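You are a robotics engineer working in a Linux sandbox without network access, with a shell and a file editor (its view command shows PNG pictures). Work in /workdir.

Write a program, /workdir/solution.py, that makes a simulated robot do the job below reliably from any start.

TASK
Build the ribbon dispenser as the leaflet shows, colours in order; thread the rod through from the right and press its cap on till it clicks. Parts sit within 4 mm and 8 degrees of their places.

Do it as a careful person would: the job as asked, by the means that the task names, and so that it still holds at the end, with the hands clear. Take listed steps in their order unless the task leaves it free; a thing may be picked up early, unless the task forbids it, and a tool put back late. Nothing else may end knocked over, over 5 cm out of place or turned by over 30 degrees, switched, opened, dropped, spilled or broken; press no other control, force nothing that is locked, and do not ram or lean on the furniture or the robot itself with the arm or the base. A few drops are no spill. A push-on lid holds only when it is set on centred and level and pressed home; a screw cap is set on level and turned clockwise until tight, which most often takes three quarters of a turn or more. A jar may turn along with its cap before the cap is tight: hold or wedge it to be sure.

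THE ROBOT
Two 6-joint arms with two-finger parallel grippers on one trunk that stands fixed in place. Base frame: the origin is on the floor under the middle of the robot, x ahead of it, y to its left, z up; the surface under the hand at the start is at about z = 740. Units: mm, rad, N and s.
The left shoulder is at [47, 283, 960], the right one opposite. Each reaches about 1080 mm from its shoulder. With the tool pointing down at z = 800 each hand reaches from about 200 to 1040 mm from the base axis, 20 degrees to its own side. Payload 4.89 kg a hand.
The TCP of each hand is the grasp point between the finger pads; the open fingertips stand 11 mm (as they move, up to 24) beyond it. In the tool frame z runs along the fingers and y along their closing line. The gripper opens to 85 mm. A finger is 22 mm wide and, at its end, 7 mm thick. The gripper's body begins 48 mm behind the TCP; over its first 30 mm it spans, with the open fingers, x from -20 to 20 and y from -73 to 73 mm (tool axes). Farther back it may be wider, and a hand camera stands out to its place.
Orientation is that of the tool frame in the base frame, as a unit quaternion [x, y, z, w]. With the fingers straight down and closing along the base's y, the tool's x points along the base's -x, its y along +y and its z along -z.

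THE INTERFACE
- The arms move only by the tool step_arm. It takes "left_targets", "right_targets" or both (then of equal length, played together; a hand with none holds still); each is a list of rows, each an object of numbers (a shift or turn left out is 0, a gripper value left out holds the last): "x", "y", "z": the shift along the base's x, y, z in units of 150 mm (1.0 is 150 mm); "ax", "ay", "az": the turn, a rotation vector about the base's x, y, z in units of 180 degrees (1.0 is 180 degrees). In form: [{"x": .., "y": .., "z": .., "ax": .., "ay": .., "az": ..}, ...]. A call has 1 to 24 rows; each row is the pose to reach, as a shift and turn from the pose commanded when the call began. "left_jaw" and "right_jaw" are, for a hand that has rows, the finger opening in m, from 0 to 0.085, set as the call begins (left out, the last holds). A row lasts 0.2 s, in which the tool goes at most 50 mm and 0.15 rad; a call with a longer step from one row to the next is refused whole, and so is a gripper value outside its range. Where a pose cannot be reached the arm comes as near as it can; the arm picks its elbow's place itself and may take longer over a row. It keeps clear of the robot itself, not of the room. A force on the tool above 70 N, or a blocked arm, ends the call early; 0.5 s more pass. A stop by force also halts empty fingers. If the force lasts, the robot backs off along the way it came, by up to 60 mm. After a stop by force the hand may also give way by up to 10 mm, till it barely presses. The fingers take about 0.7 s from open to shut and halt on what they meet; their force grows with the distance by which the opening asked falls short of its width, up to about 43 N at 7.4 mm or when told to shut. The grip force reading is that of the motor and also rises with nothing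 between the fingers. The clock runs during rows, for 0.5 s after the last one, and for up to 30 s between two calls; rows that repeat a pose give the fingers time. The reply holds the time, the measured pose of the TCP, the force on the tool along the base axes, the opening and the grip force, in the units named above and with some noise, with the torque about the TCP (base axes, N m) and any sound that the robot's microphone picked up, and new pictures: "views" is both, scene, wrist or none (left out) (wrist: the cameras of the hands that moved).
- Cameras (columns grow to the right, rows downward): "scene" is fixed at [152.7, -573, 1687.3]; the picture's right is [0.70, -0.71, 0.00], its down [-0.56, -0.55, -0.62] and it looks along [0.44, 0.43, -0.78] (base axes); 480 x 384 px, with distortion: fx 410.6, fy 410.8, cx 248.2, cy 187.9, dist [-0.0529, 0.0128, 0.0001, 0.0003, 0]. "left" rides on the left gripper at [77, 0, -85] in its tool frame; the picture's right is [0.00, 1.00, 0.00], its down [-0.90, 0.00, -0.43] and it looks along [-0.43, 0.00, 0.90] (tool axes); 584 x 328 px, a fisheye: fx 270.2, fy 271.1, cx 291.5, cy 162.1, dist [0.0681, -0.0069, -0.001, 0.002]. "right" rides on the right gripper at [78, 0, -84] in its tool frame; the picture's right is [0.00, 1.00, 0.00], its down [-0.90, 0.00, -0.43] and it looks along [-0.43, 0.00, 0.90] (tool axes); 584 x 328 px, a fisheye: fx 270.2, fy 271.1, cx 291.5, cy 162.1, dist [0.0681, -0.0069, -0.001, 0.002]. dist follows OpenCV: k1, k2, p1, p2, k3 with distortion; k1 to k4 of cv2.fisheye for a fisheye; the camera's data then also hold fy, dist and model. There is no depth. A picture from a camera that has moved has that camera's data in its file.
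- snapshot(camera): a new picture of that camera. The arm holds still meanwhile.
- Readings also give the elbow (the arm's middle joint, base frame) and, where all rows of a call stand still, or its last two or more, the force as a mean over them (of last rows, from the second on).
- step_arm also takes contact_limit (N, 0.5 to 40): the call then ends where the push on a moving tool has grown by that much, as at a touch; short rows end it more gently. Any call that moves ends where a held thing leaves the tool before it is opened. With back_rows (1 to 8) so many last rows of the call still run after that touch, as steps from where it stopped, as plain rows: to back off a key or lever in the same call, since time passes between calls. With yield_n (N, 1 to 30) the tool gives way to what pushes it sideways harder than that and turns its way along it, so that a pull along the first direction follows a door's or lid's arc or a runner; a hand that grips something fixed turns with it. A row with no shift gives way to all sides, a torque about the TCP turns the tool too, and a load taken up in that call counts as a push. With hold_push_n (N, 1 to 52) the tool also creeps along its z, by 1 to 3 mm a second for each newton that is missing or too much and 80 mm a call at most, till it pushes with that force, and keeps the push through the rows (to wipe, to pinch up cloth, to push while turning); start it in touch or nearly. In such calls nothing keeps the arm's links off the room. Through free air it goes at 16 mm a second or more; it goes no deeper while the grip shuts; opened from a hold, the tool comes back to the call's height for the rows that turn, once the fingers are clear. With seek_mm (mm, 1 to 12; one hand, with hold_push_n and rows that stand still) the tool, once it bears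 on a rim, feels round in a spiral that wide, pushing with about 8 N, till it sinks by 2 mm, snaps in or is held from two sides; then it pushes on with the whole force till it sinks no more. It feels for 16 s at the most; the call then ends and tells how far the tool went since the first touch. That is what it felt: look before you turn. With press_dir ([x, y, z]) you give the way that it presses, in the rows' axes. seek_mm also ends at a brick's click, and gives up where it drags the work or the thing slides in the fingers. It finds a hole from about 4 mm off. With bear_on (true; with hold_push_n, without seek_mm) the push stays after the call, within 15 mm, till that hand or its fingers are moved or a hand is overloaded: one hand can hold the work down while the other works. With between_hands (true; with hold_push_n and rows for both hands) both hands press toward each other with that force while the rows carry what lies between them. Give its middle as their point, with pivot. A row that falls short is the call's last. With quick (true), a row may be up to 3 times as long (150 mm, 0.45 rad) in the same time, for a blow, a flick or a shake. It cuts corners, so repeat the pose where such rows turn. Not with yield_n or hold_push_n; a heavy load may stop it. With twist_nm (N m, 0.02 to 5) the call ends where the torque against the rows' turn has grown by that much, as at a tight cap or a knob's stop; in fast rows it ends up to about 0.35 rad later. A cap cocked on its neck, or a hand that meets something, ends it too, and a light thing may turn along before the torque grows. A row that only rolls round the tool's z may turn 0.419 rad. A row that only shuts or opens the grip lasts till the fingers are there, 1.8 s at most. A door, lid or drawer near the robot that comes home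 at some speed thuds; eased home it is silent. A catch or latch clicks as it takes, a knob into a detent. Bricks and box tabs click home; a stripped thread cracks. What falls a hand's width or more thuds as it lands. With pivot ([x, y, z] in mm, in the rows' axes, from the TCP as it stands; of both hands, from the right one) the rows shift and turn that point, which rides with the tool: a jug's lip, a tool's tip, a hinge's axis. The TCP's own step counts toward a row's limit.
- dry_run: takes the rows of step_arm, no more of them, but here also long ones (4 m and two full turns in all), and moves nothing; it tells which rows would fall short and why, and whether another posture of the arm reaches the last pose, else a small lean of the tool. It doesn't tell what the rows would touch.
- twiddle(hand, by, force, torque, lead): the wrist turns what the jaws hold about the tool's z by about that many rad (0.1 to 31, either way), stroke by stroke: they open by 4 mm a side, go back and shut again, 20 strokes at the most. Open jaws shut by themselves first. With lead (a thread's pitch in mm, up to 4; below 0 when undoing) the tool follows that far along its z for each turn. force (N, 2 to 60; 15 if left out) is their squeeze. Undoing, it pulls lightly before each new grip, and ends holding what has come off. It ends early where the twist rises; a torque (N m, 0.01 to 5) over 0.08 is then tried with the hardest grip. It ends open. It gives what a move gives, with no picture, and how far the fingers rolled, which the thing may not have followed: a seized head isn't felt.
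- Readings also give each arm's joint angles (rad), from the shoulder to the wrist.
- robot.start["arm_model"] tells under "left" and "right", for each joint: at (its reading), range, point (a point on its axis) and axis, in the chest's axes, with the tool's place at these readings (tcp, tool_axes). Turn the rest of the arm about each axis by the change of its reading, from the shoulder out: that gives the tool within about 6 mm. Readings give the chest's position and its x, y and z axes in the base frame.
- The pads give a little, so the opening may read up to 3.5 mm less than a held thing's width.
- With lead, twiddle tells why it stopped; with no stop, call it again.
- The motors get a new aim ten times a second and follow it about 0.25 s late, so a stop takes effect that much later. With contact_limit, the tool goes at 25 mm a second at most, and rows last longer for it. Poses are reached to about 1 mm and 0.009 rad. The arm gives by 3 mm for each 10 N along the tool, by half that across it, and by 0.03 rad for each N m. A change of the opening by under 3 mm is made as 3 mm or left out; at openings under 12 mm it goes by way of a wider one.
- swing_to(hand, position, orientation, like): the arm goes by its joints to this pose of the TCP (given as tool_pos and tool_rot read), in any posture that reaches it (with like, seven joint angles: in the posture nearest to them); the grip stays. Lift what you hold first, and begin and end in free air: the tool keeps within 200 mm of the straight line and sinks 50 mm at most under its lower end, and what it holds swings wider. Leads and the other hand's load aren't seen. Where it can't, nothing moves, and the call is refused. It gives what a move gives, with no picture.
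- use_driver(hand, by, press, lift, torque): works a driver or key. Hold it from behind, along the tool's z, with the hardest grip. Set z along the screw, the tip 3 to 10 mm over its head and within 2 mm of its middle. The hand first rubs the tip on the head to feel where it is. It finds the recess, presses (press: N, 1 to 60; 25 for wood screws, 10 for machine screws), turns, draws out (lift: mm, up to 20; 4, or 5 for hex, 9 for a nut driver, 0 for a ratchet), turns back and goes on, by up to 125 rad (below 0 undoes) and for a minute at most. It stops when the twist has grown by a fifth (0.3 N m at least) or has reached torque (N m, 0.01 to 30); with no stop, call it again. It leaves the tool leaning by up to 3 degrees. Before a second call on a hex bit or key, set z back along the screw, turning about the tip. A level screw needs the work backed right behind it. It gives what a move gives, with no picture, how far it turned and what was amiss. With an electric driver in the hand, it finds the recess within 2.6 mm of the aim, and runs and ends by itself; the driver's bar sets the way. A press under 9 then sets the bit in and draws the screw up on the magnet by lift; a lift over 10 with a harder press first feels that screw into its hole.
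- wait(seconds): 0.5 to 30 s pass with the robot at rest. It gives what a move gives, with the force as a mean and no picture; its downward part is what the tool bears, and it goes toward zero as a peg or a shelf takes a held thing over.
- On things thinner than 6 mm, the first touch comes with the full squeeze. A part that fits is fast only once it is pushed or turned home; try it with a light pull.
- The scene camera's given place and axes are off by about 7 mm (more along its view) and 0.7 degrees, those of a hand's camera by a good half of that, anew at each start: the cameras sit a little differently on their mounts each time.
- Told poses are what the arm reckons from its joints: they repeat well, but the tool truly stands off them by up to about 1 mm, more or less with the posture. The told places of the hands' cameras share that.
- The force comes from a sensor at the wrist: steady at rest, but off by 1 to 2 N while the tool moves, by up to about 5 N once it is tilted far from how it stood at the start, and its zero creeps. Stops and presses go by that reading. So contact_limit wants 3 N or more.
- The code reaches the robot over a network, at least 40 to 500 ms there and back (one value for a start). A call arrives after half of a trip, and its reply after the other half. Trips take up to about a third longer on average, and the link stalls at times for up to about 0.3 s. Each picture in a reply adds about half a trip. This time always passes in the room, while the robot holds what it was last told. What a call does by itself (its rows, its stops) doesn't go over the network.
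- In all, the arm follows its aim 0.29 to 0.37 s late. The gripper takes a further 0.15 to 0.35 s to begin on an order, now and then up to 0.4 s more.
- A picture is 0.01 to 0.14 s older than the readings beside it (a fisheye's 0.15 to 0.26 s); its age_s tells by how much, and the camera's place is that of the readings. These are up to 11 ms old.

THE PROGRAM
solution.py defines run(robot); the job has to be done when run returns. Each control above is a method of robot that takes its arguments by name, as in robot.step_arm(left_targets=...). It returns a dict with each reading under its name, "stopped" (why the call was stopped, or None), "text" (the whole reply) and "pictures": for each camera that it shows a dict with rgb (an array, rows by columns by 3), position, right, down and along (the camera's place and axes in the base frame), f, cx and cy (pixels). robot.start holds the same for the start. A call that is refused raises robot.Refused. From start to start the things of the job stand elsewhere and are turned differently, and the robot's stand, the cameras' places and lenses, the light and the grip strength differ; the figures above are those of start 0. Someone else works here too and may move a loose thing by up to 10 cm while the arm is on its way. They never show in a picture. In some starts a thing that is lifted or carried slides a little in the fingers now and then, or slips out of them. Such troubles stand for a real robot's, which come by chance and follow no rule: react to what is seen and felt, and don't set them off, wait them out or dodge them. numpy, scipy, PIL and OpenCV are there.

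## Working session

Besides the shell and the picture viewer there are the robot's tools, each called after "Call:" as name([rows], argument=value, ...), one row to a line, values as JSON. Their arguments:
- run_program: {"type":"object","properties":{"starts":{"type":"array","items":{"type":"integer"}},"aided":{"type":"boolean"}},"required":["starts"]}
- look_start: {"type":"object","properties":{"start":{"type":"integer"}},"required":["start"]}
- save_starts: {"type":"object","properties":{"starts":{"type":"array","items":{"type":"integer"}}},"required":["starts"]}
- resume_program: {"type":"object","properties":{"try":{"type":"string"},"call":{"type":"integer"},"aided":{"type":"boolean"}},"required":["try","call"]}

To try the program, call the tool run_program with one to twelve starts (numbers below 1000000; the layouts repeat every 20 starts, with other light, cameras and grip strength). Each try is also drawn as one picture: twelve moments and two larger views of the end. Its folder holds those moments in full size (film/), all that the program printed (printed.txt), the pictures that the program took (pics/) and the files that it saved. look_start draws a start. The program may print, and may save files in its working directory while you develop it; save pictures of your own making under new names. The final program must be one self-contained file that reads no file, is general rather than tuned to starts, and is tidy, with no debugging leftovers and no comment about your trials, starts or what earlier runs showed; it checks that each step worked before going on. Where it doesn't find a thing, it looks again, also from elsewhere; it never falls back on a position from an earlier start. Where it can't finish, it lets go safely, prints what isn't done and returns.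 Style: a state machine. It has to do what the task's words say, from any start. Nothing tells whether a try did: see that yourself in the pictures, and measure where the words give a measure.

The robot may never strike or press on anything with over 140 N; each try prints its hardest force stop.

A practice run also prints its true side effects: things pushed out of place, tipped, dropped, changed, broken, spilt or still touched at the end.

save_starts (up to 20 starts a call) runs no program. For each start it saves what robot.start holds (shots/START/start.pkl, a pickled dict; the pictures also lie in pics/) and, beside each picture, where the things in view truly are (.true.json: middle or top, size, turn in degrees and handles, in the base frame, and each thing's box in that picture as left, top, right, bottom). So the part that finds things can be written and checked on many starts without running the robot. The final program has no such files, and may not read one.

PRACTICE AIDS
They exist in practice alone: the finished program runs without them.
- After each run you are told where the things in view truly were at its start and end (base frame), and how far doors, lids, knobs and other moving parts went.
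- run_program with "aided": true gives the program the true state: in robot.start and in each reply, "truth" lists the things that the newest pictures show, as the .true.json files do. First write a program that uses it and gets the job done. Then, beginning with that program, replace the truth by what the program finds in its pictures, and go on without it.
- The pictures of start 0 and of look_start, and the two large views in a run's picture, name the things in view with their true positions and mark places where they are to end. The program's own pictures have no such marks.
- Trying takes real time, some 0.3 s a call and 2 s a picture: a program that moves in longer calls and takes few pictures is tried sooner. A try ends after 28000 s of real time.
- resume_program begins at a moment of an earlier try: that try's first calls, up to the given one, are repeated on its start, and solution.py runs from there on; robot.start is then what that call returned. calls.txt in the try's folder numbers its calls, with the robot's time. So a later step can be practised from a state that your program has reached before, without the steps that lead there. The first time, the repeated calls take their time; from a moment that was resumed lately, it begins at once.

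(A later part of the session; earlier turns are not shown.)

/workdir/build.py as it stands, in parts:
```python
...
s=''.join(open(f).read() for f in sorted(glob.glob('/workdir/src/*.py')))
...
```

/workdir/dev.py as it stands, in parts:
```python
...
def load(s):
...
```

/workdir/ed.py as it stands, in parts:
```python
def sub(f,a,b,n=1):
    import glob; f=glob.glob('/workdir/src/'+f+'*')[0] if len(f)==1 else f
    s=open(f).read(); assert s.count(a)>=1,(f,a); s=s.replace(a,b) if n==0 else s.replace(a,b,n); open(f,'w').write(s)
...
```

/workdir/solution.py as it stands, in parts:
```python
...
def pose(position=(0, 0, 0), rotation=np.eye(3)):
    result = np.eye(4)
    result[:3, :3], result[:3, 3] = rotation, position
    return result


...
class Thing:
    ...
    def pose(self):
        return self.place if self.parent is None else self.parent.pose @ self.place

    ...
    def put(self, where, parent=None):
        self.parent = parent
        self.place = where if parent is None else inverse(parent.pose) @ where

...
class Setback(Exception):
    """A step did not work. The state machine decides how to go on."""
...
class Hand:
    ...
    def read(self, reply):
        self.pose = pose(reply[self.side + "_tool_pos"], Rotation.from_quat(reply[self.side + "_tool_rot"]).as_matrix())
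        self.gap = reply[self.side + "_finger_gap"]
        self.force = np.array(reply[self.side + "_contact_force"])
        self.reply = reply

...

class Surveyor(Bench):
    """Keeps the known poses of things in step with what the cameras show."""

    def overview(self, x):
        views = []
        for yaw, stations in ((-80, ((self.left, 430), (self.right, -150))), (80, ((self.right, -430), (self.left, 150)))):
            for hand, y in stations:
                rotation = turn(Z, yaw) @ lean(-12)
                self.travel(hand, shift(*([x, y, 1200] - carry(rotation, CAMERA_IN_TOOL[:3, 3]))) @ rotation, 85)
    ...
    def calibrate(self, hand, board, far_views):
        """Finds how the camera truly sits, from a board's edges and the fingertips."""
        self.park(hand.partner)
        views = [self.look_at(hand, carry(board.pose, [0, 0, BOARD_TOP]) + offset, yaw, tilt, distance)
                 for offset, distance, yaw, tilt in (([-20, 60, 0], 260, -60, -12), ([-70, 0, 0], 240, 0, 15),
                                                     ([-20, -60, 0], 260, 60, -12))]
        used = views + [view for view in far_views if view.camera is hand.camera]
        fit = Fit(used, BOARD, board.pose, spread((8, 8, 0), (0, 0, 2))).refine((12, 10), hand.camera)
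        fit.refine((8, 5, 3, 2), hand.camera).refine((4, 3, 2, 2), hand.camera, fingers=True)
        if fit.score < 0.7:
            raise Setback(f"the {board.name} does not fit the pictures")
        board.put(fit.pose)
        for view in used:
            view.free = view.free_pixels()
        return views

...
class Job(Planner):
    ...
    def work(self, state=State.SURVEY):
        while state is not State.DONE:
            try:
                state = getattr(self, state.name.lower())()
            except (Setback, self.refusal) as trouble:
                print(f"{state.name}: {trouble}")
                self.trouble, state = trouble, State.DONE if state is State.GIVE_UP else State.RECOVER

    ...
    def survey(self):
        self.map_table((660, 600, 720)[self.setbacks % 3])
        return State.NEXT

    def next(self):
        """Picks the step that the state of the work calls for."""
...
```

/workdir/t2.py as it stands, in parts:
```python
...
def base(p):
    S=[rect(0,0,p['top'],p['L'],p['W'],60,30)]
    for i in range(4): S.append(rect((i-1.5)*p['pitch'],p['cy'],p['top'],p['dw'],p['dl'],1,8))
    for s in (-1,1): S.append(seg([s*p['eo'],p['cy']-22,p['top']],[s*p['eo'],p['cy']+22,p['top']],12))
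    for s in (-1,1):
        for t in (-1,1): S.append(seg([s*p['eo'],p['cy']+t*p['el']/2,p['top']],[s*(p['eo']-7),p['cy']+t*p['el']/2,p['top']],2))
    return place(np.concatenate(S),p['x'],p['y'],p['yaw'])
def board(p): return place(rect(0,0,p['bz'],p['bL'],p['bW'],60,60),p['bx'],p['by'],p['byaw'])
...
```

```bash
cd /workdir && cat src/i_*.py dbg.py build.py
```

```text
# ====================================================================== the state machine

State = Enum("State", "SURVEY NEXT SEARCH LOCATE TAKE LIFT MOVE_BASE SET_DOWN CARRY LINE_UP LOWER THREAD PRESS RELEASE "
                      "VERIFY FREE_ROD INSPECT RECOVER GIVE_UP DONE")


class Job(Planner):
    """Each state is the method of that name, and returns the state that follows."""

    PATIENCE = 8  # setbacks with one part

    def __init__(self, robot):
        super().__init__(robot)
        self.refusal = robot.Refused
        self.parts, self.part, self.views = [], None, []
        self.hand = None  # the one that works on the part
        self.spot = None  # where the part is to be set down, if not in its seat
        self.trouble, self.setbacks = None, 0

    def work(self, state=State.SURVEY):
        while state is not State.DONE:
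            try:
                state = getattr(self, state.name.lower())()
            except (Setback, self.refusal) as trouble:
                print(f"{state.name}: {trouble}")
                self.trouble, state = trouble, State.DONE if state is State.GIVE_UP else State.RECOVER

    # ---- finding

    def survey(self):
        self.map_table((660, 600, 720)[self.setbacks % 3])
        return State.NEXT

    def next(self):
        """Picks the step that the state of the work calls for."""
        part = next((part for part in self.parts if not part.done), None)
        if part is not self.part:
            self.part, self.setbacks = part, 0
        if self.lost:
            return State.SEARCH
        if self.cap.done and self.right.load is self.rod:
            return State.FREE_ROD
        if part is None:
            return State.INSPECT
        if part.parent is self.base:
            return State.VERIFY
        if not isinstance(part.parent, Hand):
            return State.LOCATE
        if part is self.base:
            return State.MOVE_BASE
        return State.CARRY if self.spot is None else State.SET_DOWN

    def search(self):
        """Looks for a lost thing where it was last known, and then all over the table."""
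        thing = self.lost[0]
        last = self.ground(thing.middle)
        places = [np.array([x, y, TABLE_Z]) for x in (540, 790) for y in (-440, -170, 100, 370)]
        for centre in [last] + sorted(places, key=lambda place: np.linalg.norm(place - last)):
            with suppress(Lost):
                self.find_part(thing, centre, 290, 160)
                self.lost.remove(thing)
                return State.NEXT
        self.setbacks += 2
        raise Setback(f"the {thing.name} is nowhere on the table")

    def locate(self):
        part = self.part
        in_its_stand = part in self.plates and part.parent is not None
        self.views = [] if in_its_stand else self.find_part(part, part.middle)
        if part is self.base:
            part.seat = self.choose_site()
            if part.seat is None:
                part.done = True
                return State.NEXT
        return State.TAKE

    # ---- taking

    def take(self):
        part = self.part
        grasp, self.spot = self.plan(part, part.seat if part is self.base else self.base.pose @ part.seat)
        self.hand, part.hold = hand, hold = grasp.hand, grasp.hold
        self.travel(hand, above(grasp.tool(part.pose)), hold.opening)
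        view = self.look(hand)
        if part in self.plates and part.parent:
            self.track(part.parent, [view])
        fit = self.fit(part, self.views + [view], part.pose, part.freedom)
        latest = Fit([view], part.shape, fit.pose, part.freedom / 3, fit.blockers).refine()
        if latest.score < part.good_fit - 0.1 and latest.count > 15:
            raise Lost(part)
        part.put(fit.pose, part.parent)
        tool = grasp.tool(part.pose)
        self.make_way(hand, [tool], margin=8)
        hand.slide(above(tool))
        if hand.feel(tool, 6, 4) > 4:
            raise Lost(part)
        hand.unloaded = hand.force
        hand.grip(0)
        if not max(hold.width - 5, 1.5) < hand.gap < hold.width + 2.5:
            hand.grip(hold.opening)
            raise Lost(part)
        part.parent, part.place, hand.load = hand, inverse(hold.tool), part
        if part is self.rod and max(apart(hand.aim, self.seat_tool(part, self.short_of_seat(part)))) < 6:
            return State.THREAD
        return State.MOVE_BASE if part is self.base else State.LIFT

    def lift(self):
        """Draws a part up. Where it jams in a slot and takes its stand along, it is eased loose first."""
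        hand = self.hand
        low = hand.aim
        for _ in range(4):
            if hand.feel(shift(z=14) @ low, 3.5, 2.5) < 2 and hand.force[2] - hand.unloaded[2] > -2:
                hand.rise(12)
                return State.NEXT
            hand.slide(low, 4)
            hand.wiggle()
        self.let_go(self.part, None)
        raise Lost(self.part)

    def let_go(self, part, parent):
        hand = part.parent
        part.attach(parent)
        hand.load = None
        hand.grip(part.hold.width + 12)
        hand.slide(above(hand.aim, 60), 15)

    def put_down(self, part, where):
        """Lowers a part that hangs over a place till it touches, and lets go."""
        hand = part.parent
        hand.feel(shift(z=-4) @ where @ inverse(part.place), 9 if part is self.base else 4, 2.0)
        self.let_go(part, None)
        part.put(where)
        part.freedom = part.loose(where)

    def move_base(self):
        base, hand = self.base, self.base.hand
        start, goal = hand.aim, base.seat @ inverse(base.place)
        for height in (6, 22, 40, 60, 85):
            poses = hand.sweep(shift(z=height) @ start, shift(z=height) @ goal, 20)
            if all(self.room(hand, way, limit=6) > 4.5 for way in poses):
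                break
        hand.rise(height, 5)
        hand.go([way for a, b in zip([hand.aim] + poses, poses) for way in straight(a, b, 12, 4.5)])
        self.put_down(base, base.seat)
        return State.LOCATE

    def set_down(self):
        self.travel(self.hand, shift(z=25) @ self.spot @ inverse(self.part.place))
        self.put_down(self.part, self.spot)
        return State.LOCATE

    # ---- putting in

    def carry(self):
        self.travel(self.hand, self.seat_tool(self.part, self.part.show))
        return State.LINE_UP

    def line_up(self):
        part, hand = self.part, self.hand
        self.watch(part)
        self.make_way(hand, straight(hand.aim, self.seat_tool(part), 30), margin=12)
        hand.slide(self.seat_tool(part, part.show))
        hand.slide(self.seat_tool(part, part.depth + 9), 8)
        return {self.rod: State.THREAD, self.cap: State.PRESS}.get(part, State.LOWER)

    def short_of_seat(self, part):
        return (self.base.pose[:3, :3] @ part.way_out) @ (part.parent.pose - self.seat_tool(part))[:3, 3]

    def back_out(self, part, why):
        self.hand.feel(self.seat_tool(part, part.depth + 9), 8, 3)
        self.hand.slide(self.seat_tool(part, part.show))
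        raise Setback(f"the {part.name} {why}")

    def lower(self):
        part, hand = self.part, self.hand
        across, along = self.base.pose[:3, :2].T
        for size in (1.0, 1.6, 2.3, None):
            hand.feel(self.seat_tool(part, -3), 4, 2.5 if part in self.rolls else 1.2)
            if self.short_of_seat(part) < 3:
                return State.RELEASE
            if size is None or part in self.rolls or self.short_of_seat(part) > part.depth + 3:
                self.back_out(part, "does not go in")
            hand.rub(size * across, min(size, 1.2) * along)

    def thread(self):
        """Feeds the rod in more gently than the base would slide. Where it catches, it tries beside that line."""
        part, hand = self.part, self.hand
        for y, z in ((0, 0), (0, 1.7), (0, -1.7), (1.7, 0), (-1.7, 0)):
            beside = shift(*self.base.pose[:3, :3] @ [0, y, z])
            if y or z:
                hand.feel(beside @ self.seat_tool(part, self.short_of_seat(part) + 6), 8, 2)
            if hand.feel(beside @ self.seat_tool(part), 3.5, 2) < 3:
                self.track(self.base, [self.look(hand), self.look(hand.partner)])
                if self.short_of_seat(part) < 3:
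                    part.done = True
                    return State.NEXT
        self.back_out(part, "does not go through")

    def press(self):
        """Presses the cap on the rod, whose head the other hand still holds."""
        part, hand = self.part, self.hand
        clicked = False
        for _ in range(3):
            hand.feel(self.seat_tool(part, -25), 11, 1.2)
            clicked = "snap" in str(hand.reply.get("heard"))
            if clicked or self.short_of_seat(part) > 5:
                break
        if not clicked:
            hand.slide(self.seat_tool(part, max(0, self.short_of_seat(part))), 2)
            if hand.feel(self.seat_tool(part, part.depth + 9), 6, 1.2) < 6:
                self.back_out(part, "neither clicks nor holds")
        hand.slide(self.seat_tool(part, -1), 2)
        part.done = True
        return State.RELEASE

    def release(self):
        self.let_go(self.part, self.base)
        self.part.place = self.part.seat
        return State.NEXT

    def verify(self):
        part = self.part
        if not self.seated(part, self.track(self.base, [self.look(self.left), self.look(self.right)])) \
                and not self.seated(part, self.look_round_base()):
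            raise Lost(part)
        part.done = True
        return State.NEXT

    def free_rod(self):
        self.right.feel(self.seat_tool(self.rod, 0.5), 4, 1)
        self.let_go(self.rod, self.base)
        return State.NEXT

    # ---- ending

    def inspect(self):
        self.park(self.right)
        views = self.look_round_base()
        doubtful = [part.name for part in self.parts[1:] if not self.seated(part, views)]
        self.park(self.left)
        print("Not seen in place: " + ", ".join(doubtful) if doubtful else "The dispenser is built.")
        return State.DONE

    def recover(self):
        """Takes stock after a setback: what is lost, and what the hands still hold."""
        self.setbacks += 1
        if self.setbacks > self.PATIENCE:
            return State.GIVE_UP
        if self.front is None:
            return State.SURVEY
        if isinstance(self.trouble, Lost):
            self.lose(self.trouble.thing)
        for hand in (self.left, self.right):
            hand.send([hand.aim] * 5)
            if hand.load and hand.gap < 1.5:
                self.lose(hand.load, hand.load.middle)
                hand.load = None
            if not hand.load and hand.pose[2, 3] < TABLE_Z + 110:
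                hand.slide(above(hand.aim), 12)
        return State.NEXT

    def give_up(self):
        print("Not done:", ", ".join(part.name for part in self.parts if not part.done) or "the last check" if self.parts
              else "nothing was found")
        for hand in (self.left, self.right):
            part = hand.load
            if part and not part.done:
                rotation = pose(rotation=part.pose[:3, :3])
                where = part.shape.standing(rotation, self.spots(part)[0])
                self.travel(hand, shift(z=30) @ where @ inverse(part.place))
                self.put_down(part, where)
            elif part:
                self.let_go(part, self.base)
            self.park(hand)
        return State.DONE


def run(robot):
    Job(robot).work()


# ---------------- development wrapper (not part of the final program)
import pickle as _pickle, time as _time, traceback as _tb
_NAMES = {id(BOARD): 'divider board', id(BASE): 'dispenser base', id(END_PLATE): 'end plate', id(DIVIDER): 'plywood divider', id(ROLL): 'taped ribbon roll',
          id(ROD): 'headed rod', id(CAP): 'rod cap', id(GUIDE): 'ribbon guide'}
class _Rec:
    def __init__(s, r):
        s.r = r; s.start = r.start; s.Refused = r.Refused; s.log = []; s.n = 0; s.truth = []; s.keep('start', {}, r.start)
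    def keep(s, name, kw, d):
        e = dict(d); e['pictures'] = {k: dict(p, rgb=None) for k, p in (d.get('pictures') or {}).items()}
        s.log.append((name, kw, e))
        if d.get('pictures'): s.truth = d.get('truth') or []
        snd = [l for l in d.get('text', '').split('\n') if 'sound' in l.lower() or 'heard' in l.lower() or 'microphone' in l.lower()]
        if d.get('stopped') and 'as much as was asked' not in d['stopped'] or snd: print('   #%d' % s.n, str(d.get('stopped'))[:150], snd)
    def __getattr__(s, name):
        def call(**kw):
            s.n += 1
            try: d = getattr(s.r, name)(**kw)
            except s.Refused as e:
                s.log.append((name, kw, {'refused': str(e)})); raise
            s.keep(name, kw, d); return d
        return call
_REC = [None]; FITS = []
_solve = Fit.solve
def _logged(self):
    g = self.pose; _solve(self); rec = _REC[0]; name = _NAMES.get(id(self.shape))
    if name:
        m = carry(self.pose, self.shape.middle); ts = [t for t in rec.truth if t['name'] == name]; s = ''
        if ts:
            t = min(ts, key=lambda t: np.linalg.norm(m - t['centre']))
            s = 'err %s tilt %s' % (np.round(m - t['centre'], 1).tolist(), t['tilt'])
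            if name in ('divider board', 'dispenser base', 'ribbon guide', 'end plate', 'plywood divider'): s += ' dyaw %.1f' % ((yaw_of(self.pose) - t['yaw'] + 90) % 180 - 90)
        d = untwist(inverse(g) @ self.pose)
        print('     f%d #%d %s v%d sc %.2f n%d d%s r%s %s' % (len(FITS), rec.n, name.split()[-1], len(self.views), self.score, self.count, d[:3].round(1).tolist(), np.degrees(d[3:]).round(1).tolist(), s))
    FITS.append(self if getattr(rec.r, 'offline', False) is True else None)
    return self
Fit.solve = _logged
import io as _io, base64 as _b64, zlib as _zlib
_SHAPES = {k: v for k, v in globals().items() if isinstance(v, Shape) or k == 'EYE'}
class _P(_pickle.Pickler):
    def persistent_id(s, o):
        if isinstance(o, _Rec): return 'robot'
        if isinstance(o, type) and o is _REC[0].Refused: return 'refused'
        if isinstance(o, type) and globals().get(o.__name__) is o and o.__module__ == Job.__module__: return 'g:' + o.__name__
        if isinstance(o, View) or isinstance(o, Exception) or isinstance(o, dict) and 'pictures' in o: return 'none'
        if isinstance(o, State): return 's:' + o.name
        return next(('g:' + k for k, v in _SHAPES.items() if v is o), None)
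class _U(_pickle.Unpickler):
    def persistent_load(s, k):
        return _REC[0] if k == 'robot' else _REC[0].Refused if k == 'refused' else None if k == 'none' else State[k[2:]] if k[0] == 's' else globals()[k[2:]]
CKPT = {}; JOB = [None]; _STATE = [None]
def _wrap(state):
    name = state.name.lower(); inner = getattr(Job, name)
    def outer(self):
        JOB[0] = self; rec = _REC[0]; _STATE[0] = name
        if name not in ('next',): print('#%d %s %s' % (rec.n, state.name, self.part.name if self.part else ''))
        if name not in ('survey', 'recover'):
            b = _io.BytesIO(); _P(b).dump((state, self)); CKPT.setdefault(rec.n, _zlib.compress(b.getvalue()))
        return inner(self)
    setattr(Job, name, outer)
for _s in State:
    if _s is not State.DONE: _wrap(_s)
FAULTS = 0
def _trace(name):
    inner = getattr(Hand, name)
    def outer(self, *a, **k):
        r = inner(self, *a, **k); job = JOB[0]
        if job and job.part and self.load is job.part and job.part is not job.base and _STATE[0] in ('lower', 'thread', 'press'):
            print('     %s short %.1f F %s %s' % (name, job.short_of_seat(job.part), (job.base.pose[:3, :3].T @ (self.force - self.unloaded)).round(1), self.reply.get('heard') or ''))
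        return r
    setattr(Hand, name, outer)
_trace('feel'); _trace('rub')
_go = Hand.go; _HIT = set(); _RNG = []
def _faulty(self, poses, jaw=None):
    job = JOB[0]
    if FAULTS and self.load and _STATE[0] in ('carry',) and id(self.load) not in _HIT:
        if not _RNG: _RNG.append(np.random.default_rng(int(abs(job.boards[0].middle[0]) * 1000)))
        _HIT.add(id(self.load)); r = _RNG[0]
        if r.random() < FAULTS * (2 if self.load in (job.rod, job.cap, job.guide) else 1):
            k = int(r.integers(1, max(2, len(poses) - 1))); load = self.load
            if k > 2: _go(self, poses[:k - 2])
            self.load = None; self.send(poses[max(0, k - 2):k + 3][:20], load.hold.width + 25); self.load = load; self.grip(0)
            print('FAULT: dropped', load.name, 'row', k, 'of', len(poses)); raise Setback('injected slip')
    return _go(self, poses, jaw)
Hand.go = _faulty
_plan = Planner.plan
def _planned(self, part, seat):
    g, spot = _plan(self, part, seat); k = [h is g.hold for h in part.holds].index(True)
    if k or spot is not None: print('     plan: hold', k, g.hand.side, 'merit %.0f' % g.merit, 'up', part.pose[2, :3].round(2), 'spot', None if spot is None else spot[:3, 3].round())
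    return g, spot
Planner.plan = _planned
RESUME = None
def run(robot):
    rec = _REC[0] = _Rec(robot); t0 = _time.time(); c0 = _time.process_time()
    try:
        if RESUME:
            state, job = _U(_io.BytesIO(_zlib.decompress(_b64.b64decode(RESUME)))).load(); job.views = []
            for h in (job.left, job.right): h.read(robot.start)
            globals().get('experiment', lambda job: job.work(state))(job)
        else: Job(rec).work()
    except Exception: print(_tb.format_exc()[-900:])
    print('END calls', rec.n, 'real %.0f cpu %.0f' % (_time.time() - t0, _time.process_time() - c0), 'clock', [e['clock'] for _, _, e in rec.log if 'clock' in e][-1])
    if getattr(robot, 'offline', False) is not True: print(' ' * 2100 + '.'); _pickle.dump(rec.log, open('log.pkl', 'wb')); _pickle.dump(CKPT, open('ckpt.pkl', 'wb'))
import glob,sys,pickle,base64
s=''.join(open(f).read() for f in sorted(glob.glob('/workdir/src/*.py')))
if 'final' not in sys.argv: s+=open('/workdir/dbg.py').read()
if 'resume' in sys.argv:
    i=sys.argv.index('resume'); c=pickle.load(open('/workdir/runs/%s/ckpt.pkl'%sys.argv[i+1],'rb'))
    s=s.replace('RESUME = None','RESUME = %r'%base64.b64encode(c[int(sys.argv[i+2])]))
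if 'faults' in sys.argv: s=s.replace('FAULTS = 0','FAULTS = '+sys.argv[sys.argv.index('faults')+1])
if 'exp' in sys.argv: s+=open(sys.argv[sys.argv.index('exp')+1]).read()
compile(s,'solution.py','exec'); open('/workdir/solution.py','w').write(s); print(s.count('\n'),'lines')
```

```bash
cd /workdir && cat t22.py; echo ------; cat ev.py; echo ------; cat mock.py; cat mk.sh; echo -----; cat summ.py; ls runs | tr '\n' ' '
```

```text
# replay the surveys of old runs through the new calibrate
from ev import *
import sys,time
for d in runs('014')+runs('012_start[356789]')+runs('012_start10'):
    log,ck=openrun(d)
    class J: pass
    job=J(); _REC[0]=_Rec(type('R',(),dict(start={},Refused=Exception))()); rob=type('R',(),dict(start=log[0][2]))()
    job.left,job.right=Hand(rob,'left'),Hand(rob,'right')
    V=[getview(job,log[i][2]) for i in range(1,min(ck)+1) if log[i][2].get('pictures')]
    far=V[:4]; out=[]
    lf=on_table(find(far, LEAFLET_STENCIL, (700, 1150, -400, 350), range(-120, -59, 3))[1])
    for name,area,near,h in (("divider board", (460, 920, 50, 540),V[4:7],job.left), ("ribbon board", (460, 920, -560, -100),V[7:10],job.right)):
        t=[t for v in V for t in v.truth if t['name']==name][0]
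        w=on_table(find(far, BOARD_STENCIL, area, range(-120, -59, 3), [(LEAFLET,lf)])[1]); used=near+[v for v in far if v.camera is near[0].camera]
        for mode in (0,1):
            h.camera.mount=EYE
            if mode: f=Fit(used,BOARD,w,spread((4,4,0),(0,0,1.5))).search().refine((10,8,5,3,2),h.camera)
            else: f=Fit(used,BOARD,w,spread((8,8,0),(0,0,2))).refine((12,10,8,5,3,2),h.camera)
            f.refine((4,3,2,2),h.camera,fingers=True)
            out.append('%.2f/%.1f z%.1f'%(f.score,np.linalg.norm(f.pose[:2,3]-t['centre'][:2]),h.camera.mount[2,3]))
    print(d.split('/')[-1],*out,sep='   ')
------
"""events(pattern, STATE) -> (run, call, job, views, truths) from checkpoints, with the current solution.py's code."""
import pickle,glob,io,zlib,re,numpy as np,cv2
from tools import sheet
ns={'__name__':'sol'}; exec(compile(open('/workdir/solution.py').read(),'solution.py','exec'),ns)
ns['Fit'].solve=ns['_solve']
globals().update({k:v for k,v in ns.items() if not k.startswith('__')})
np.set_printoptions(precision=2,suppress=True,linewidth=200)
class _R:
    Refused=Exception; start={}
def runs(pat): return sorted(glob.glob(f'/workdir/runs/{pat}*'),key=lambda d:(d.split('_')[0],int(re.findall(r'\d+',d)[-1])))
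def openrun(d):
    log=pickle.load(open(d+'/log.pkl','rb')); ck=pickle.load(open(d+'/ckpt.pkl','rb'))
    files={c:sorted(glob.glob(d+f'/pics/*_{c}.png'),key=lambda f:int(f.split('/')[-1].split('_')[0])) for c in ('left','right','scene')}
    for _,_,e in log:
        for c,p in e.get('pictures',{}).items(): p['file']=files[c].pop(0) if files[c] else None
    return log,ck
def getjob(ck,call):
    _REC[0]=_Rec(_R()); s,j=_U(io.BytesIO(zlib.decompress(ck[call]))).load(); j.left.partner,j.right.partner=j.right,j.left; return s,j
def getview(job,e):
    (side,p),=e['pictures'].items(); h=getattr(job,side); o='left' if side=='right' else 'right'
    v=View(dict(p,rgb=cv2.imread(p['file'])[...,::-1]),h.camera,e[side+'_finger_gap']); v.side=side; v.truth=e.get('truth')
    v.blockers=[(gripper_shape(round(e[o+'_finger_gap'])),pose(e[o+'_tool_pos'],Rotation.from_quat(e[o+'_tool_rot']).as_matrix()))]
    for hh in (job.left,job.right): hh.read(e)
    return v
def events(pat,state,name=''):
    for d in runs(pat):
        try: log,ck=openrun(d)
        except FileNotFoundError: continue
        marks=[(int(m[1]),m[2],m[3]) for m in re.finditer(r'^#(\d+) (\w+) (.*)$',open(d+'/printed.txt').read(),re.M)]
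        for (c,st,nm),(c2,_,_) in zip(marks,marks[1:]+[(len(log)-1,0,0)]):
            if st==state and re.search(name,nm):
                _,job=getjob(ck,c)
                if job.part is None or job.part.name!=nm: job.part=next(p for p in job.parts if not p.done)
                yield d.split('/')[-1],c,job,[getview(job,log[i][2]) for i in range(c+1,c2+1) if log[i][2].get('pictures')]
def draw(v,items,sc=2,crop=None,blockers=(),at=None):
    im=cv2.resize(v.rgb.clip(0,255).astype(np.uint8),None,fx=sc,fy=sc,interpolation=cv2.INTER_CUBIC); U=[]
    for k,(sh,T) in enumerate(items):
        e=Edges(v,sh,T,list(blockers)+[it for j,it in enumerate(items) if j!=k],2)
        if not e.count: continue
        o,r=e.nearest(2)
        for u,oo,rr in zip(e.pixels,o,r):
            c=tuple(int(a) for a in np.round((u+.5)*sc-.5)); col=(0,255,255) if rr>.4 and abs(oo)<.8 else (255,0,255)
            cv2.rectangle(im,c,(c[0]+(sc>2),c[1]+(sc>2)),col,-1)
        if k==0: U=e.pixels
    if at is not None: U=v.project(np.array([at]))
    if crop is not None:
        m=((U.min(0)+U.max(0))/2*sc).astype(int) if len(U) else np.array(im.shape[1::-1])//2; w,h=crop
        x0=int(np.clip(m[0]-w//2,0,im.shape[1]-w)); y0=int(np.clip(m[1]-h//2,0,im.shape[0]-h)); im=im[y0:y0+h,x0:x0+w]
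    return np.ascontiguousarray(im)
def label(im,s): cv2.putText(im,s,(3,14),0,.5,(0,0,255),1); return im
------
"""Kinematic dry run of the logic from a run's first checkpoint: python mock.py RUN [call]"""
import sys,pickle,glob,io,zlib,time,numpy as np,contextlib
from scipy.spatial.transform import Rotation as Rot
def setup(run,call=None):
    ns={'__name__':'sol'}; exec(compile(open('/workdir/solution.py').read(),'solution.py','exec'),ns)
    d=glob.glob(f'/workdir/runs/{run}')[0]; ck=pickle.load(open(d+'/ckpt.pkl','rb')); log=pickle.load(open(d+'/log.pkl','rb'))
    call=call or min(ck)
    class R:
        offline=True
        class Refused(Exception): pass
        start=log[0][2]; clock=0; pics=0
        def reply(s,**k):
            r={'heard':'snap','stopped':None,'text':'','pictures':{},'clock':s.clock}
            for h in ('left','right'):
                r[h+'_tool_pos']=s.p[h][:3,3].tolist(); r[h+'_tool_rot']=Rot.from_matrix(s.p[h][:3,:3]).as_quat().tolist()
                r[h+'_finger_gap']=s.g[h]; r[h+'_contact_force']=[0,0,0]; r[h+'_wrist_torque']=[0,0,0]
            return r
        def wait(s,**k): return s.reply()
        def step_arm(s,**k):
            for h in ('left','right'):
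                rows=k.get(h+'_targets')
                if not rows: continue
                assert 1<=len(rows)<=24,len(rows)
                p0=last=s.p[h]
                for r in rows:
                    p=ns['pose'](p0[:3,3]+150*np.array([r[a] for a in 'xyz']),Rot.from_rotvec(np.pi*np.array([r[a] for a in ('ax','ay','az')])).as_matrix()@p0[:3,:3])
                    dd,aa=ns['apart'](last,p); assert dd<=50 and aa<=8.59,(dd,aa); last=p
                s.p[h]=last; s.clock+=0.2*len(rows)+1
                if h+'_jaw' in k:
                    s.g[h]=k[h+'_jaw']*1000; assert 0<=s.g[h]<=85
                    if s.g[h]==0: s.g[h]=job.part.width
            return s.reply()
    robot=R(); rec=ns['_REC'][0]=ns['_Rec'](robot)
    state,job=ns['_U'](io.BytesIO(zlib.decompress(ck[call]))).load()
    job.left.partner,job.right.partner=job.right,job.left
    robot.p={h.side:h.aim for h in (job.left,job.right)}; robot.g={h.side:h.gap for h in (job.left,job.right)}
    class V(ns['View']):
        def __init__(s,h): s.tool=h.pose; s.camera=h.camera; s.blockers=[]; robot.pics+=1
    ns['Hand'].look=lambda s:V(s)
    def solved(s,*a,**k): s.score=1; s.count=100; return s
    ns['Fit'].solve=ns['Fit'].refine=ns['Fit'].search=solved
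    for c in ('Base','Plate','Roll','Rod','Cap','Guide'): ns[c].guesses=lambda s,*a:[(s.pose,s.near)]
    if call==min(ck): true_poses(ns,job,log[0][2]['truth'])
    return ns,job,state,robot,rec
def true_poses(ns,job,T):
    g=type('G',(),ns)
    def slope(c,tilt):
        b=min(job.boards,key=lambda b:np.linalg.norm(b.middle-c)); l=ns['carry'](ns['inverse'](b.pose),c)
        out=np.array([np.sign(l[0]),0,0]) if abs(l[0])-115>abs(l[1])-130 else np.array([0,np.sign(l[1]),0])
        return ns['turn'](np.cross([0,0,1],b.pose[:3,:3]@out),tilt)
    S,F=ns['shift'],ns['turn']
    for r,t in zip(job.rolls,[t for t in T if 'roll' in t['name']]): r.put(S(*t['centre'])@slope(np.array(t['centre']),t['tilt']))
    for t in T:
        c=np.array(t['centre'])
        if t['name']=='rod cap': job.cap.put(S(*c))
        if t['name']=='dispenser base': job.base.put(ns['flat'](c[0],c[1],740,t['yaw']))
        if t['name']=='ribbon guide':
            R=F([0,0,1],t['yaw'])
            if t['tilt']>45: R=R@F([1,0,0],90)
            else:
                b=job.boards[0]; k=np.sign((b.middle-c)@R[:3,0]); R=R@F([0,1,0],-k*t['tilt'])
            job.guide.put(S(*c)@R@S(z=-13))
if __name__=='__main__':
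    ns,job,state,robot,rec=setup(sys.argv[1],int(sys.argv[2]) if len(sys.argv)>2 and sys.argv[2]!='-v' else None)
    t=time.process_time(); out=io.StringIO()
    try:
        with contextlib.redirect_stdout(out): job.work(state)
    finally:
        L=out.getvalue().split('\n')
        print('\n'.join(L if '-v' in sys.argv else [l for l in L if ':' in l]))
        print(sys.argv[1],'calls',rec.n,'pics',robot.pics,'clock %.0f cpu %.0f'%(robot.clock,time.process_time()-t))
for r in "$@"; do python mock.py $r -v 2>&1 | grep -v '^ *f\|drawn\|lowered\|^rod\|^cap' | grep -B1 ': \|calls\|Error' | grep -v '^--\|^$'; done
-----
import sys,glob,re
pat=sys.argv[1]; ctx=int(sys.argv[2]) if len(sys.argv)>2 else 1
for d in sorted(glob.glob(f'runs/{pat}*'),key=lambda d:(d.split('_')[0],int(re.findall(r'\d+',d)[-1]))):
    L=[l for l in open(d+'/printed.txt').read().split('\n') if l.strip(' .=')]
    keep=set()
    for i,l in enumerate(L):
        if re.match(r'[A-Z_]+: |Not done|Traceback|\w*Error|   #',l) and 'snap' not in l: keep|=set(range(max(0,i-ctx),i+1))
    print('==',d[5:],L[-1][4:])
    for i in sorted(keep):
        if not re.match(r'#\d+ (GIVE_UP|RECOVER)',L[i]): print('  ',L[i].strip()[:170])
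002_start8 003_start8 004_start8 005_start0 006_start10 006_start12 006_start13 006_start15 006_start18 006_start2 006_start4 006_start9 007_start8 008_start8 009_start0 009_start8 010_start0 010_start3 010_start8 011_start0 011_start3 012_start1 012_start10 012_start2 012_start3 012_start4 012_start5 012_start6 012_start7 012_start8 012_start9 013_start10 014_start1 014_start11 014_start12 014_start13 014_start14 014_start15 014_start16 014_start17 014_start18 014_start19 014_start2 014_start4 015_start12 
```

```bash
cd /workdir && sed -i "s/^globals().update({k:v for k,v in ns.items() if not k.startswith('__')})/globals().update({k:v for k,v in ns.items() if not k.startswith('__')}); __all__=None; del __all__/" ev.py && sed -i "s/ _REC\[0\]=_Rec(type('R',(),dict(start={},Refused=Exception))());//" t22.py && python build.py && time timeout 560 python t22.py
```

```text
2049 lines
014_start1   0.86/0.8 z-2.7   0.86/0.8 z-2.7   0.90/1.2 z0.3   0.90/1.2 z0.3
014_start2   0.89/0.7 z-2.9   0.89/0.7 z-2.9   0.87/0.5 z-5.9   0.87/0.5 z-5.9
014_start4   0.87/1.7 z-5.0   0.87/1.7 z-5.0   0.88/0.8 z-5.5   0.88/0.8 z-5.5
014_start11   0.74/0.9 z-5.0   0.74/0.9 z-5.0   0.88/1.2 z-3.2   0.88/1.2 z-3.2
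014_start12   0.85/0.4 z9.6   0.84/0.4 z9.6   0.90/1.5 z-3.9   0.90/1.4 z-3.9
014_start13   0.89/0.1 z-10.5   0.90/0.2 z-10.5   0.87/1.2 z-2.5   0.87/1.2 z-2.5
014_start14   0.84/1.4 z-8.6   0.83/0.5 z-8.5   0.87/1.2 z2.0   0.87/1.2 z2.0
014_start15   0.85/1.3 z-6.0   0.85/1.3 z-6.0   0.83/1.0 z4.4   0.83/1.0 z4.4
014_start16   0.79/1.9 z1.2   0.79/1.9 z1.2   0.86/0.9 z-9.7   0.74/2.2 z-11.1
014_start17   0.88/0.6 z-8.6   0.87/0.7 z-8.6   0.87/1.3 z-7.9   0.87/1.3 z-7.9
014_start18   0.83/0.3 z-5.8   0.83/0.3 z-5.8   0.92/1.4 z-2.0   0.92/1.4 z-2.0
014_start19   0.90/1.1 z-1.5   0.90/1.1 z-1.5   0.88/1.3 z-3.7   0.88/1.3 z-3.7
012_start3   0.88/1.0 z0.7   0.88/1.0 z0.7   0.84/0.8 z-5.6   0.84/0.8 z-5.6
012_start5   0.90/0.6 z-1.8   0.90/0.6 z-1.8   0.94/1.4 z-8.4   0.94/1.4 z-8.4
012_start6   0.90/1.3 z2.0   0.90/1.2 z2.0   0.89/1.1 z-2.6   0.89/1.1 z-2.6
012_start7   0.83/0.4 z-4.4   0.83/0.5 z-4.4   0.93/1.0 z-1.8   0.93/1.0 z-1.8
012_start8   0.84/0.7 z-7.2   0.84/0.7 z-7.2   0.89/0.5 z-4.0   0.89/0.5 z-4.0
012_start9   0.82/1.4 z-4.2   0.82/1.4 z-4.2   0.90/1.0 z-9.8   0.90/1.0 z-9.8
012_start10   0.88/1.2 z5.7   0.88/1.2 z5.7   0.80/0.4 z4.5   0.80/0.6 z4.5
real	0m35.235s
user	1m1.002s
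sys	0m0.739s
```

```bash
cd /workdir && cat ed.py tools.py && python - <<'E'
import pickle
log=pickle.load(open('runs/014_start12/log.pkl','rb'))
for t in log[0][2]['truth']: print(t)
print(log[0][2].keys())
E
ls shots shots/0
```

```text
def sub(f,a,b,n=1):
    import glob; f=glob.glob('/workdir/src/'+f+'*')[0] if len(f)==1 else f
    s=open(f).read(); assert s.count(a)>=1,(f,a); s=s.replace(a,b) if n==0 else s.replace(a,b,n); open(f,'w').write(s)
def between(f,a,b,new):
    import glob; f=glob.glob('/workdir/src/'+f+'*')[0] if len(f)==1 else f
    s=open(f).read(); i=s.index(a); j=s.index(b,i) if b else len(s); open(f,'w').write(s[:i]+new+s[j:])
import numpy as np, cv2, json, pickle
from PIL import Image
def sheet(files, out, cols, scale=1):
    ims=[np.array(Image.open(f).convert('RGB')) if isinstance(f,str) else f for f in files]
    ims=[cv2.resize(i,None,fx=scale,fy=scale,interpolation=cv2.INTER_CUBIC if scale>=1 else cv2.INTER_AREA) for i in ims]
    h=max(i.shape[0] for i in ims); w=max(i.shape[1] for i in ims)
    rows=(len(ims)+cols-1)//cols
    S=np.zeros((rows*h,cols*w,3),np.uint8)
    for k,i in enumerate(ims):
        S[k//cols*h:k//cols*h+i.shape[0],k%cols*w:k%cols*w+i.shape[1]]=i
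    Image.fromarray(S).save(out)
def truth(s):
    out={}
    for c in ['scene','left','right']:
        for t in json.load(open(f'shots/{s}/pics/000_{c}.true.json'))['things']:
            out[(t['name'],tuple(t['centre']))]=t
    return list(out.values())
def P(run,name):
    d=pickle.load(open(f'runs/{run}/{name}.pkl','rb')); return list(d['pictures'].values())[0]
def scatter(S,ix,xl,yl,W=800,H=700):
    im=np.full((H,W,3),255,np.uint8)
    cols=[(0,0,0),(230,120,0),(0,0,255),(0,200,200),(150,150,150),(0,160,0),(255,0,0),(200,200,0),(160,0,200),(110,60,0),(255,100,200),(100,200,100),(0,80,120),(255,160,120)]
    def f(x,y): return int((x-xl[0])/(xl[1]-xl[0])*W),int(H-(y-yl[0])/(yl[1]-yl[0])*H)
    for x in np.arange(-3,3,.2):
        cv2.line(im,f(x,-9),f(x,9),(225,225,225)); cv2.line(im,f(-9,x),f(9,x),(225,225,225))
        cv2.putText(im,'%.1f'%x,(f(x,0)[0],H-4),0,.35,(0,0,0)); cv2.putText(im,'%.1f'%x,(2,f(0,x)[1]),0,.35,(0,0,0))
    for i,(k,x) in enumerate(S.items()):
        for p in x: cv2.circle(im,f(*ix(p)),2,cols[i%14],-1)
        cv2.putText(im,k,(W-130,15+i*15),0,.45,cols[i%14])
    return im
{'name': 'dispenser base', 'centre': [629.0, -96.0, 758.0], 'size': [210.0, 110.0, 36.0], 'yaw': -76.0, 'tilt': 0, 'foot_top_z': [740.0, 776.0]}
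{'name': 'end plate', 'centre': [606.0, 245.0, 776.0], 'size': [8.0, 50.0, 63.0], 'yaw': -89.0, 'tilt': 0, 'foot_top_z': [744.0, 807.0]}
{'name': 'end plate', 'centre': [607.0, 184.0, 776.0], 'size': [8.0, 50.0, 63.0], 'yaw': -89.0, 'tilt': 0, 'foot_top_z': [744.0, 807.0]}
{'name': 'plywood divider', 'centre': [686.0, 246.0, 773.0], 'size': [4.0, 40.0, 58.0], 'yaw': -89.0, 'tilt': 0, 'foot_top_z': [744.0, 802.0]}
{'name': 'plywood divider', 'centre': [687.0, 192.0, 773.0], 'size': [4.0, 40.0, 58.0], 'yaw': -89.0, 'tilt': 0, 'foot_top_z': [744.0, 802.0]}
{'name': 'plywood divider', 'centre': [687.0, 138.0, 773.0], 'size': [4.0, 40.0, 58.0], 'yaw': -89.0, 'tilt': 0, 'foot_top_z': [744.0, 802.0]}
{'name': 'plywood divider', 'centre': [688.0, 84.0, 773.0], 'size': [4.0, 40.0, 58.0], 'yaw': -89.0, 'tilt': 0, 'foot_top_z': [744.0, 802.0]}
{'name': 'taped ribbon roll', 'centre': [413.0, -467.0, 752.0], 'size': [57.0, 57.0, 25.0], 'yaw': -138.0, 'tilt': 0, 'foot_top_z': [740.0, 765.0]}
{'name': 'taped ribbon roll', 'centre': [550.0, -350.0, 766.0], 'size': [57.0, 57.0, 25.0], 'yaw': -32.0, 'tilt': 0, 'foot_top_z': [754.0, 779.0]}
{'name': 'taped ribbon roll', 'centre': [659.0, -583.0, 752.0], 'size': [57.0, 57.0, 25.0], 'yaw': -61.0, 'tilt': 0, 'foot_top_z': [740.0, 765.0]}
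{'name': 'taped ribbon roll', 'centre': [627.0, -457.0, 766.0], 'size': [57.0, 57.0, 25.0], 'yaw': -52.0, 'tilt': 0, 'foot_top_z': [754.0, 779.0]}
{'name': 'taped ribbon roll', 'centre': [640.0, -264.0, 760.0], 'size': [57.0, 57.0, 25.0], 'yaw': 98.0, 'tilt': 16, 'foot_top_z': [739.0, 781.0]}
{'name': 'headed rod', 'centre': [478.0, -405.0, 768.0], 'size': [22.0, 22.0, 202.0], 'yaw': -93.0, 'tilt': 90, 'foot_top_z': [757.0, 779.0]}
{'name': 'ribbon guide', 'centre': [431.0, 160.0, 748.0], 'size': [196.0, 16.0, 26.0], 'yaw': -101.0, 'tilt': 90, 'foot_top_z': [740.0, 756.0]}
{'name': 'rod cap', 'centre': [550.0, 196.0, 764.0], 'size': [22.0, 22.0, 20.0], 'yaw': -126.0, 'tilt': 0, 'foot_top_z': [754.0, 774.0]}
{'name': 'ribbon board', 'centre': [580.0, -404.0, 755.0], 'size': [230.0, 260.0, 30.0], 'yaw': -90.0, 'tilt': 0, 'foot_top_z': [740.0, 770.0]}
dict_keys(['stopped', 'text', 'clock', 'left_tool_pos', 'left_tool_rot', 'left_contact_force', 'left_wrist_torque', 'left_finger_gap', 'left_finger_force', 'left_joint angles', 'left_elbow', 'right_tool_pos', 'right_tool_rot', 'right_contact_force', 'right_wrist_torque', 'right_finger_gap', 'right_finger_force', 'right_joint angles', 'right_elbow', 'chest position', 'chest axes', 'truth', 'pictures', 'arm_model'])
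shots:
0
1
10
11
12
13
14
15
16
17
18
19
2
3
4
5
6
7
8
9

shots/0:
pics
start.pkl
```

```bash
cd /workdir && python - <<'E'
from ed import *
sub('h','if fit.score < 0.7:\n            raise Setback(f"the {board.name}','if fit.score < 0.62:\n            raise Setback(f"the {board.name}')
E
cat > mock.py <<'E'
"""Kinematic dry run of the logic: the survey replays a run's pictures, later fits are stubs. python mock.py LAYOUT [-v]"""
import sys,pickle,glob,io,zlib,time,numpy as np,contextlib,cv2
from scipy.spatial.transform import Rotation as Rot
def rundir(n):
    for pat in ('014','012','011'):
        d=glob.glob(f'/workdir/runs/{pat}_start{n}')
        if d: return d[0]
def setup(n):
    ns={'__name__':'sol'}; exec(compile(open('/workdir/solution.py').read(),'solution.py','exec'),ns)
    d=rundir(n); log=pickle.load(open(d+'/log.pkl','rb'))
    files={c:sorted(glob.glob(d+f'/pics/*_{c}.png'),key=lambda f:int(f.split('/')[-1].split('_')[0])) for c in ('left','right','scene')}
    pics=[]; T={}
    for k,(_,_,e) in enumerate(log):
        for c,p in e.get('pictures',{}).items():
            p['file']=files[c].pop(0) if files[c] else None
            if k: pics.append((c,p,e))
    for c,p,e in [(0,0,log[0][2])]+pics[:10]:
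        for t in e.get('truth') or []: T.setdefault((t['name'],tuple(np.round(np.array(t['centre'])/8))),t)
    R=Rot
    class R:
        offline=True
        class Refused(Exception): pass
        start=log[0][2]; clock=0; pics=0; real=True
        def reply(s,**k):
            r={'heard':'snap','stopped':None,'text':'','pictures':{},'clock':s.clock}
            for h in ('left','right'):
                r[h+'_tool_pos']=s.p[h][:3,3].tolist(); r[h+'_tool_rot']=Rot.from_matrix(s.p[h][:3,:3]).as_quat().tolist()
                r[h+'_finger_gap']=s.g[h]; r[h+'_contact_force']=[0,0,0]; r[h+'_wrist_torque']=[0,0,0]
            return r
        def wait(s,**k): return s.reply()
        def step_arm(s,**k):
            for h in ('left','right'):
                rows=k.get(h+'_targets')
                if not rows: continue
                assert 1<=len(rows)<=24,len(rows)
                p0=last=s.p[h]
                for r in rows:
                    p=ns['pose'](p0[:3,3]+150*np.array([r[a] for a in 'xyz']),Rot.from_rotvec(np.pi*np.array([r[a] for a in ('ax','ay','az')])).as_matrix()@p0[:3,:3])
                    dd,aa=ns['apart'](last,p); assert dd<=50 and aa<=8.59,(dd,aa); last=p
                s.p[h]=last; s.clock+=0.2*len(rows)+1
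                if h+'_jaw' in k:
                    s.g[h]=k[h+'_jaw']*1000; assert 0<=s.g[h]<=85
                    if s.g[h]==0: s.g[h]=job.part.hold.width
                if k.get('views') and s.real:
                    i=next(i for i,x in enumerate(pics) if x[0]==h); c,p,e=pics.pop(i)
                    r=s.reply(); r['pictures']={h:dict(p,rgb=cv2.imread(p['file'])[...,::-1])}; r['truth']=e.get('truth'); return r
            return s.reply()
    robot=R(); rec=ns['_REC'][0]=ns['_Rec'](robot); job=ns['Job'](rec)
    robot.p={h.side:h.aim for h in (job.left,job.right)}; robot.g={h.side:h.gap for h in (job.left,job.right)}
    with contextlib.redirect_stdout(io.StringIO()): job.survey()
    T=list(T.values())
    for p in job.parts:
        ts=[t for t in T if t['name']==ns['_NAMES'][id(p.shape)]]
        e=min([np.linalg.norm(p.middle-t['centre']) for t in ts]+[999])
        if e>9 or p in job.lost: print('survey:',p.name,'off by %.0f'%e,'LOST'*(p in job.lost))
    robot.real=False
    class V(ns['View']):
        def __init__(s,h): s.tool=h.pose; s.camera=h.camera; s.blockers=[]; robot.pics+=1
    ns['Hand'].look=lambda s:V(s)
    def solved(s,*a,**k): s.score=1; s.count=100; return s
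    ns['Fit'].solve=ns['Fit'].refine=ns['Fit'].search=solved
    for c in ('Base','Plate','Roll','Rod','Cap','Guide'): ns[c].guesses=lambda s,*a:[]
    fit=ns['Surveyor'].fit
    def lower(self,part,views,guess,freedom,play=1.0):
        f=fit(self,part,views,guess,freedom,play)
        if freedom.shape[1]==3 and ns['apart'](guess,part.pose)[1]>3: f.score=.6
        return f
    ns['Surveyor'].fit=lower
    true_poses(ns,job,T); job.lost=[]
    return ns,job,ns['State'].NEXT,robot,rec
def true_poses(ns,job,T):
    def slope(c,tilt):
        b=min(job.boards,key=lambda b:np.linalg.norm(b.middle-c)); l=ns['carry'](ns['inverse'](b.pose),c)
        out=np.array([np.sign(l[0]),0,0]) if abs(l[0])-115>abs(l[1])-130 else np.array([0,np.sign(l[1]),0])
        return ns['turn'](np.cross([0,0,1],b.pose[:3,:3]@out),tilt)
    S,F=ns['shift'],ns['turn']
    for r in job.rolls:
        t=min([t for t in T if 'roll' in t['name']],key=lambda t:np.linalg.norm(r.middle-t['centre'])); r.put(S(*t['centre'])@slope(np.array(t['centre']),t['tilt']))
    for t in T:
        c=np.array(t['centre'])
        if t['name']=='rod cap': job.cap.put(S(*c))
        if t['name']=='dispenser base': job.base.put(ns['flat'](c[0],c[1],740,t['yaw']))
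        if t['name']=='ribbon guide':
            R=F([0,0,1],t['yaw'])
            if t['tilt']>45: R=R@F([1,0,0],90)
            else:
                b=job.boards[0]; k=np.sign((b.middle-c)@R[:3,0]); R=R@F([0,1,0],-k*t['tilt'])
            job.guide.put(S(*c)@R@S(z=-13))
if __name__=='__main__':
    ns,job,state,robot,rec=setup(sys.argv[1])
    t=time.process_time(); out=io.StringIO()
    try:
        with contextlib.redirect_stdout(out): job.work(state)
    finally:
        L=out.getvalue().split('\n')
        print('\n'.join(L if '-v' in sys.argv else [(p+' | '+l.strip()) for p,l in zip(['']+L,L) if ': ' in l or 'built' in l]))
        print(sys.argv[1],'calls',rec.n,'pics',robot.pics,'clock %.0f cpu %.0f'%(robot.clock,time.process_time()-t))
E
python build.py && time python mock.py 1 -v | tail -150
```

```text
2049 lines
survey: base off by 14 
survey: guide off by 14 
#25 LOCATE base
#27 TAKE base
     plan: hold 1 left merit 25 up [0. 0. 1.] spot None
#31 MOVE_BASE base
#37 LOCATE base
#39 LOCATE end plate
#39 TAKE end plate
#43 LIFT end plate
#45 CARRY end plate
#46 LINE_UP end plate
#49 LOWER end plate
     feel short -3.0 F [0. 0. 0.] snap
#50 RELEASE end plate
#52 VERIFY end plate
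#52 LOCATE end plate
#52 TAKE end plate
#56 LIFT end plate
#58 CARRY end plate
#59 LINE_UP end plate
#62 LOWER end plate
     feel short -3.0 F [0. 0. 0.] snap
#63 RELEASE end plate
#65 VERIFY end plate
#65 LOCATE divider
#65 TAKE divider
#69 LIFT divider
#71 CARRY divider
#73 LINE_UP divider
#76 LOWER divider
     feel short -3.0 F [0. 0. 0.] snap
#77 RELEASE divider
#79 VERIFY divider
#79 LOCATE divider
#79 TAKE divider
#83 LIFT divider
#85 CARRY divider
#87 LINE_UP divider
#90 LOWER divider
     feel short -3.0 F [0. 0. 0.] snap
#91 RELEASE divider
#93 VERIFY divider
#93 LOCATE divider
#93 TAKE divider
#97 LIFT divider
#99 CARRY divider
#101 LINE_UP divider
#104 LOWER divider
     feel short -3.0 F [0. 0. 0.] snap
#105 RELEASE divider
#107 VERIFY divider
#107 LOCATE divider
#107 TAKE divider
#111 LIFT divider
#113 CARRY divider
#115 LINE_UP divider
#118 LOWER divider
     feel short -3.0 F [0. 0. 0.] snap
#119 RELEASE divider
#121 VERIFY divider
#121 LOCATE white roll
#123 TAKE white roll
#128 LIFT white roll
#130 CARRY white roll
#132 LINE_UP white roll
#135 LOWER white roll
     feel short -3.0 F [0. 0. 0.] snap
#137 RELEASE white roll
#139 VERIFY white roll
#139 LOCATE green roll
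#141 TAKE green roll
#145 LIFT green roll
#147 CARRY green roll
#148 LINE_UP green roll
#151 LOWER green roll
     feel short -3.0 F [0. 0. 0.] snap
#153 RELEASE green roll
#155 VERIFY green roll
#155 LOCATE red roll
#157 TAKE red roll
#163 LIFT red roll
#165 CARRY red roll
#167 LINE_UP red roll
#170 LOWER red roll
     feel short -3.0 F [0. 0. 0.] snap
#172 RELEASE red roll
#174 VERIFY red roll
#174 LOCATE yellow roll
#176 TAKE yellow roll
#180 LIFT yellow roll
#182 CARRY yellow roll
#184 LINE_UP yellow roll
#187 LOWER yellow roll
     feel short -3.0 F [0. 0. 0.] snap
#189 RELEASE yellow roll
#191 VERIFY yellow roll
#191 LOCATE purple roll
#193 TAKE purple roll
#198 LIFT purple roll
#200 CARRY purple roll
#201 LINE_UP purple roll
#204 LOWER purple roll
     feel short -3.0 F [0. 0. 0.] snap
#206 RELEASE purple roll
#208 VERIFY purple roll
#208 LOCATE rod
#210 TAKE rod
     plan: hold 1 right merit 21 up [0. 0. 1.] spot None
#214 LIFT rod
#216 CARRY rod
#217 LINE_UP rod
#221 THREAD rod
     feel short 0.0 F [0. 0. 0.] snap
#226 LOCATE cap
#228 TAKE cap
#232 LIFT cap
#234 CARRY cap
#236 LINE_UP cap
#238 PRESS cap
     feel short -25.0 F [0. 0. 0.] snap
#242 RELEASE cap
#244 FREE_ROD guide
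#247 LOCATE guide
#249 TAKE guide
#253 LIFT guide
#255 CARRY guide
#256 LINE_UP guide
#259 LOWER guide
     feel short -3.0 F [0. 0. 0.] snap
#261 RELEASE guide
#263 VERIFY guide
#263 INSPECT 
The dispenser is built.

1 calls 267 pics 91 clock 713 cpu 22
real	0m40.950s
user	0m39.466s
sys	0m3.240s
```

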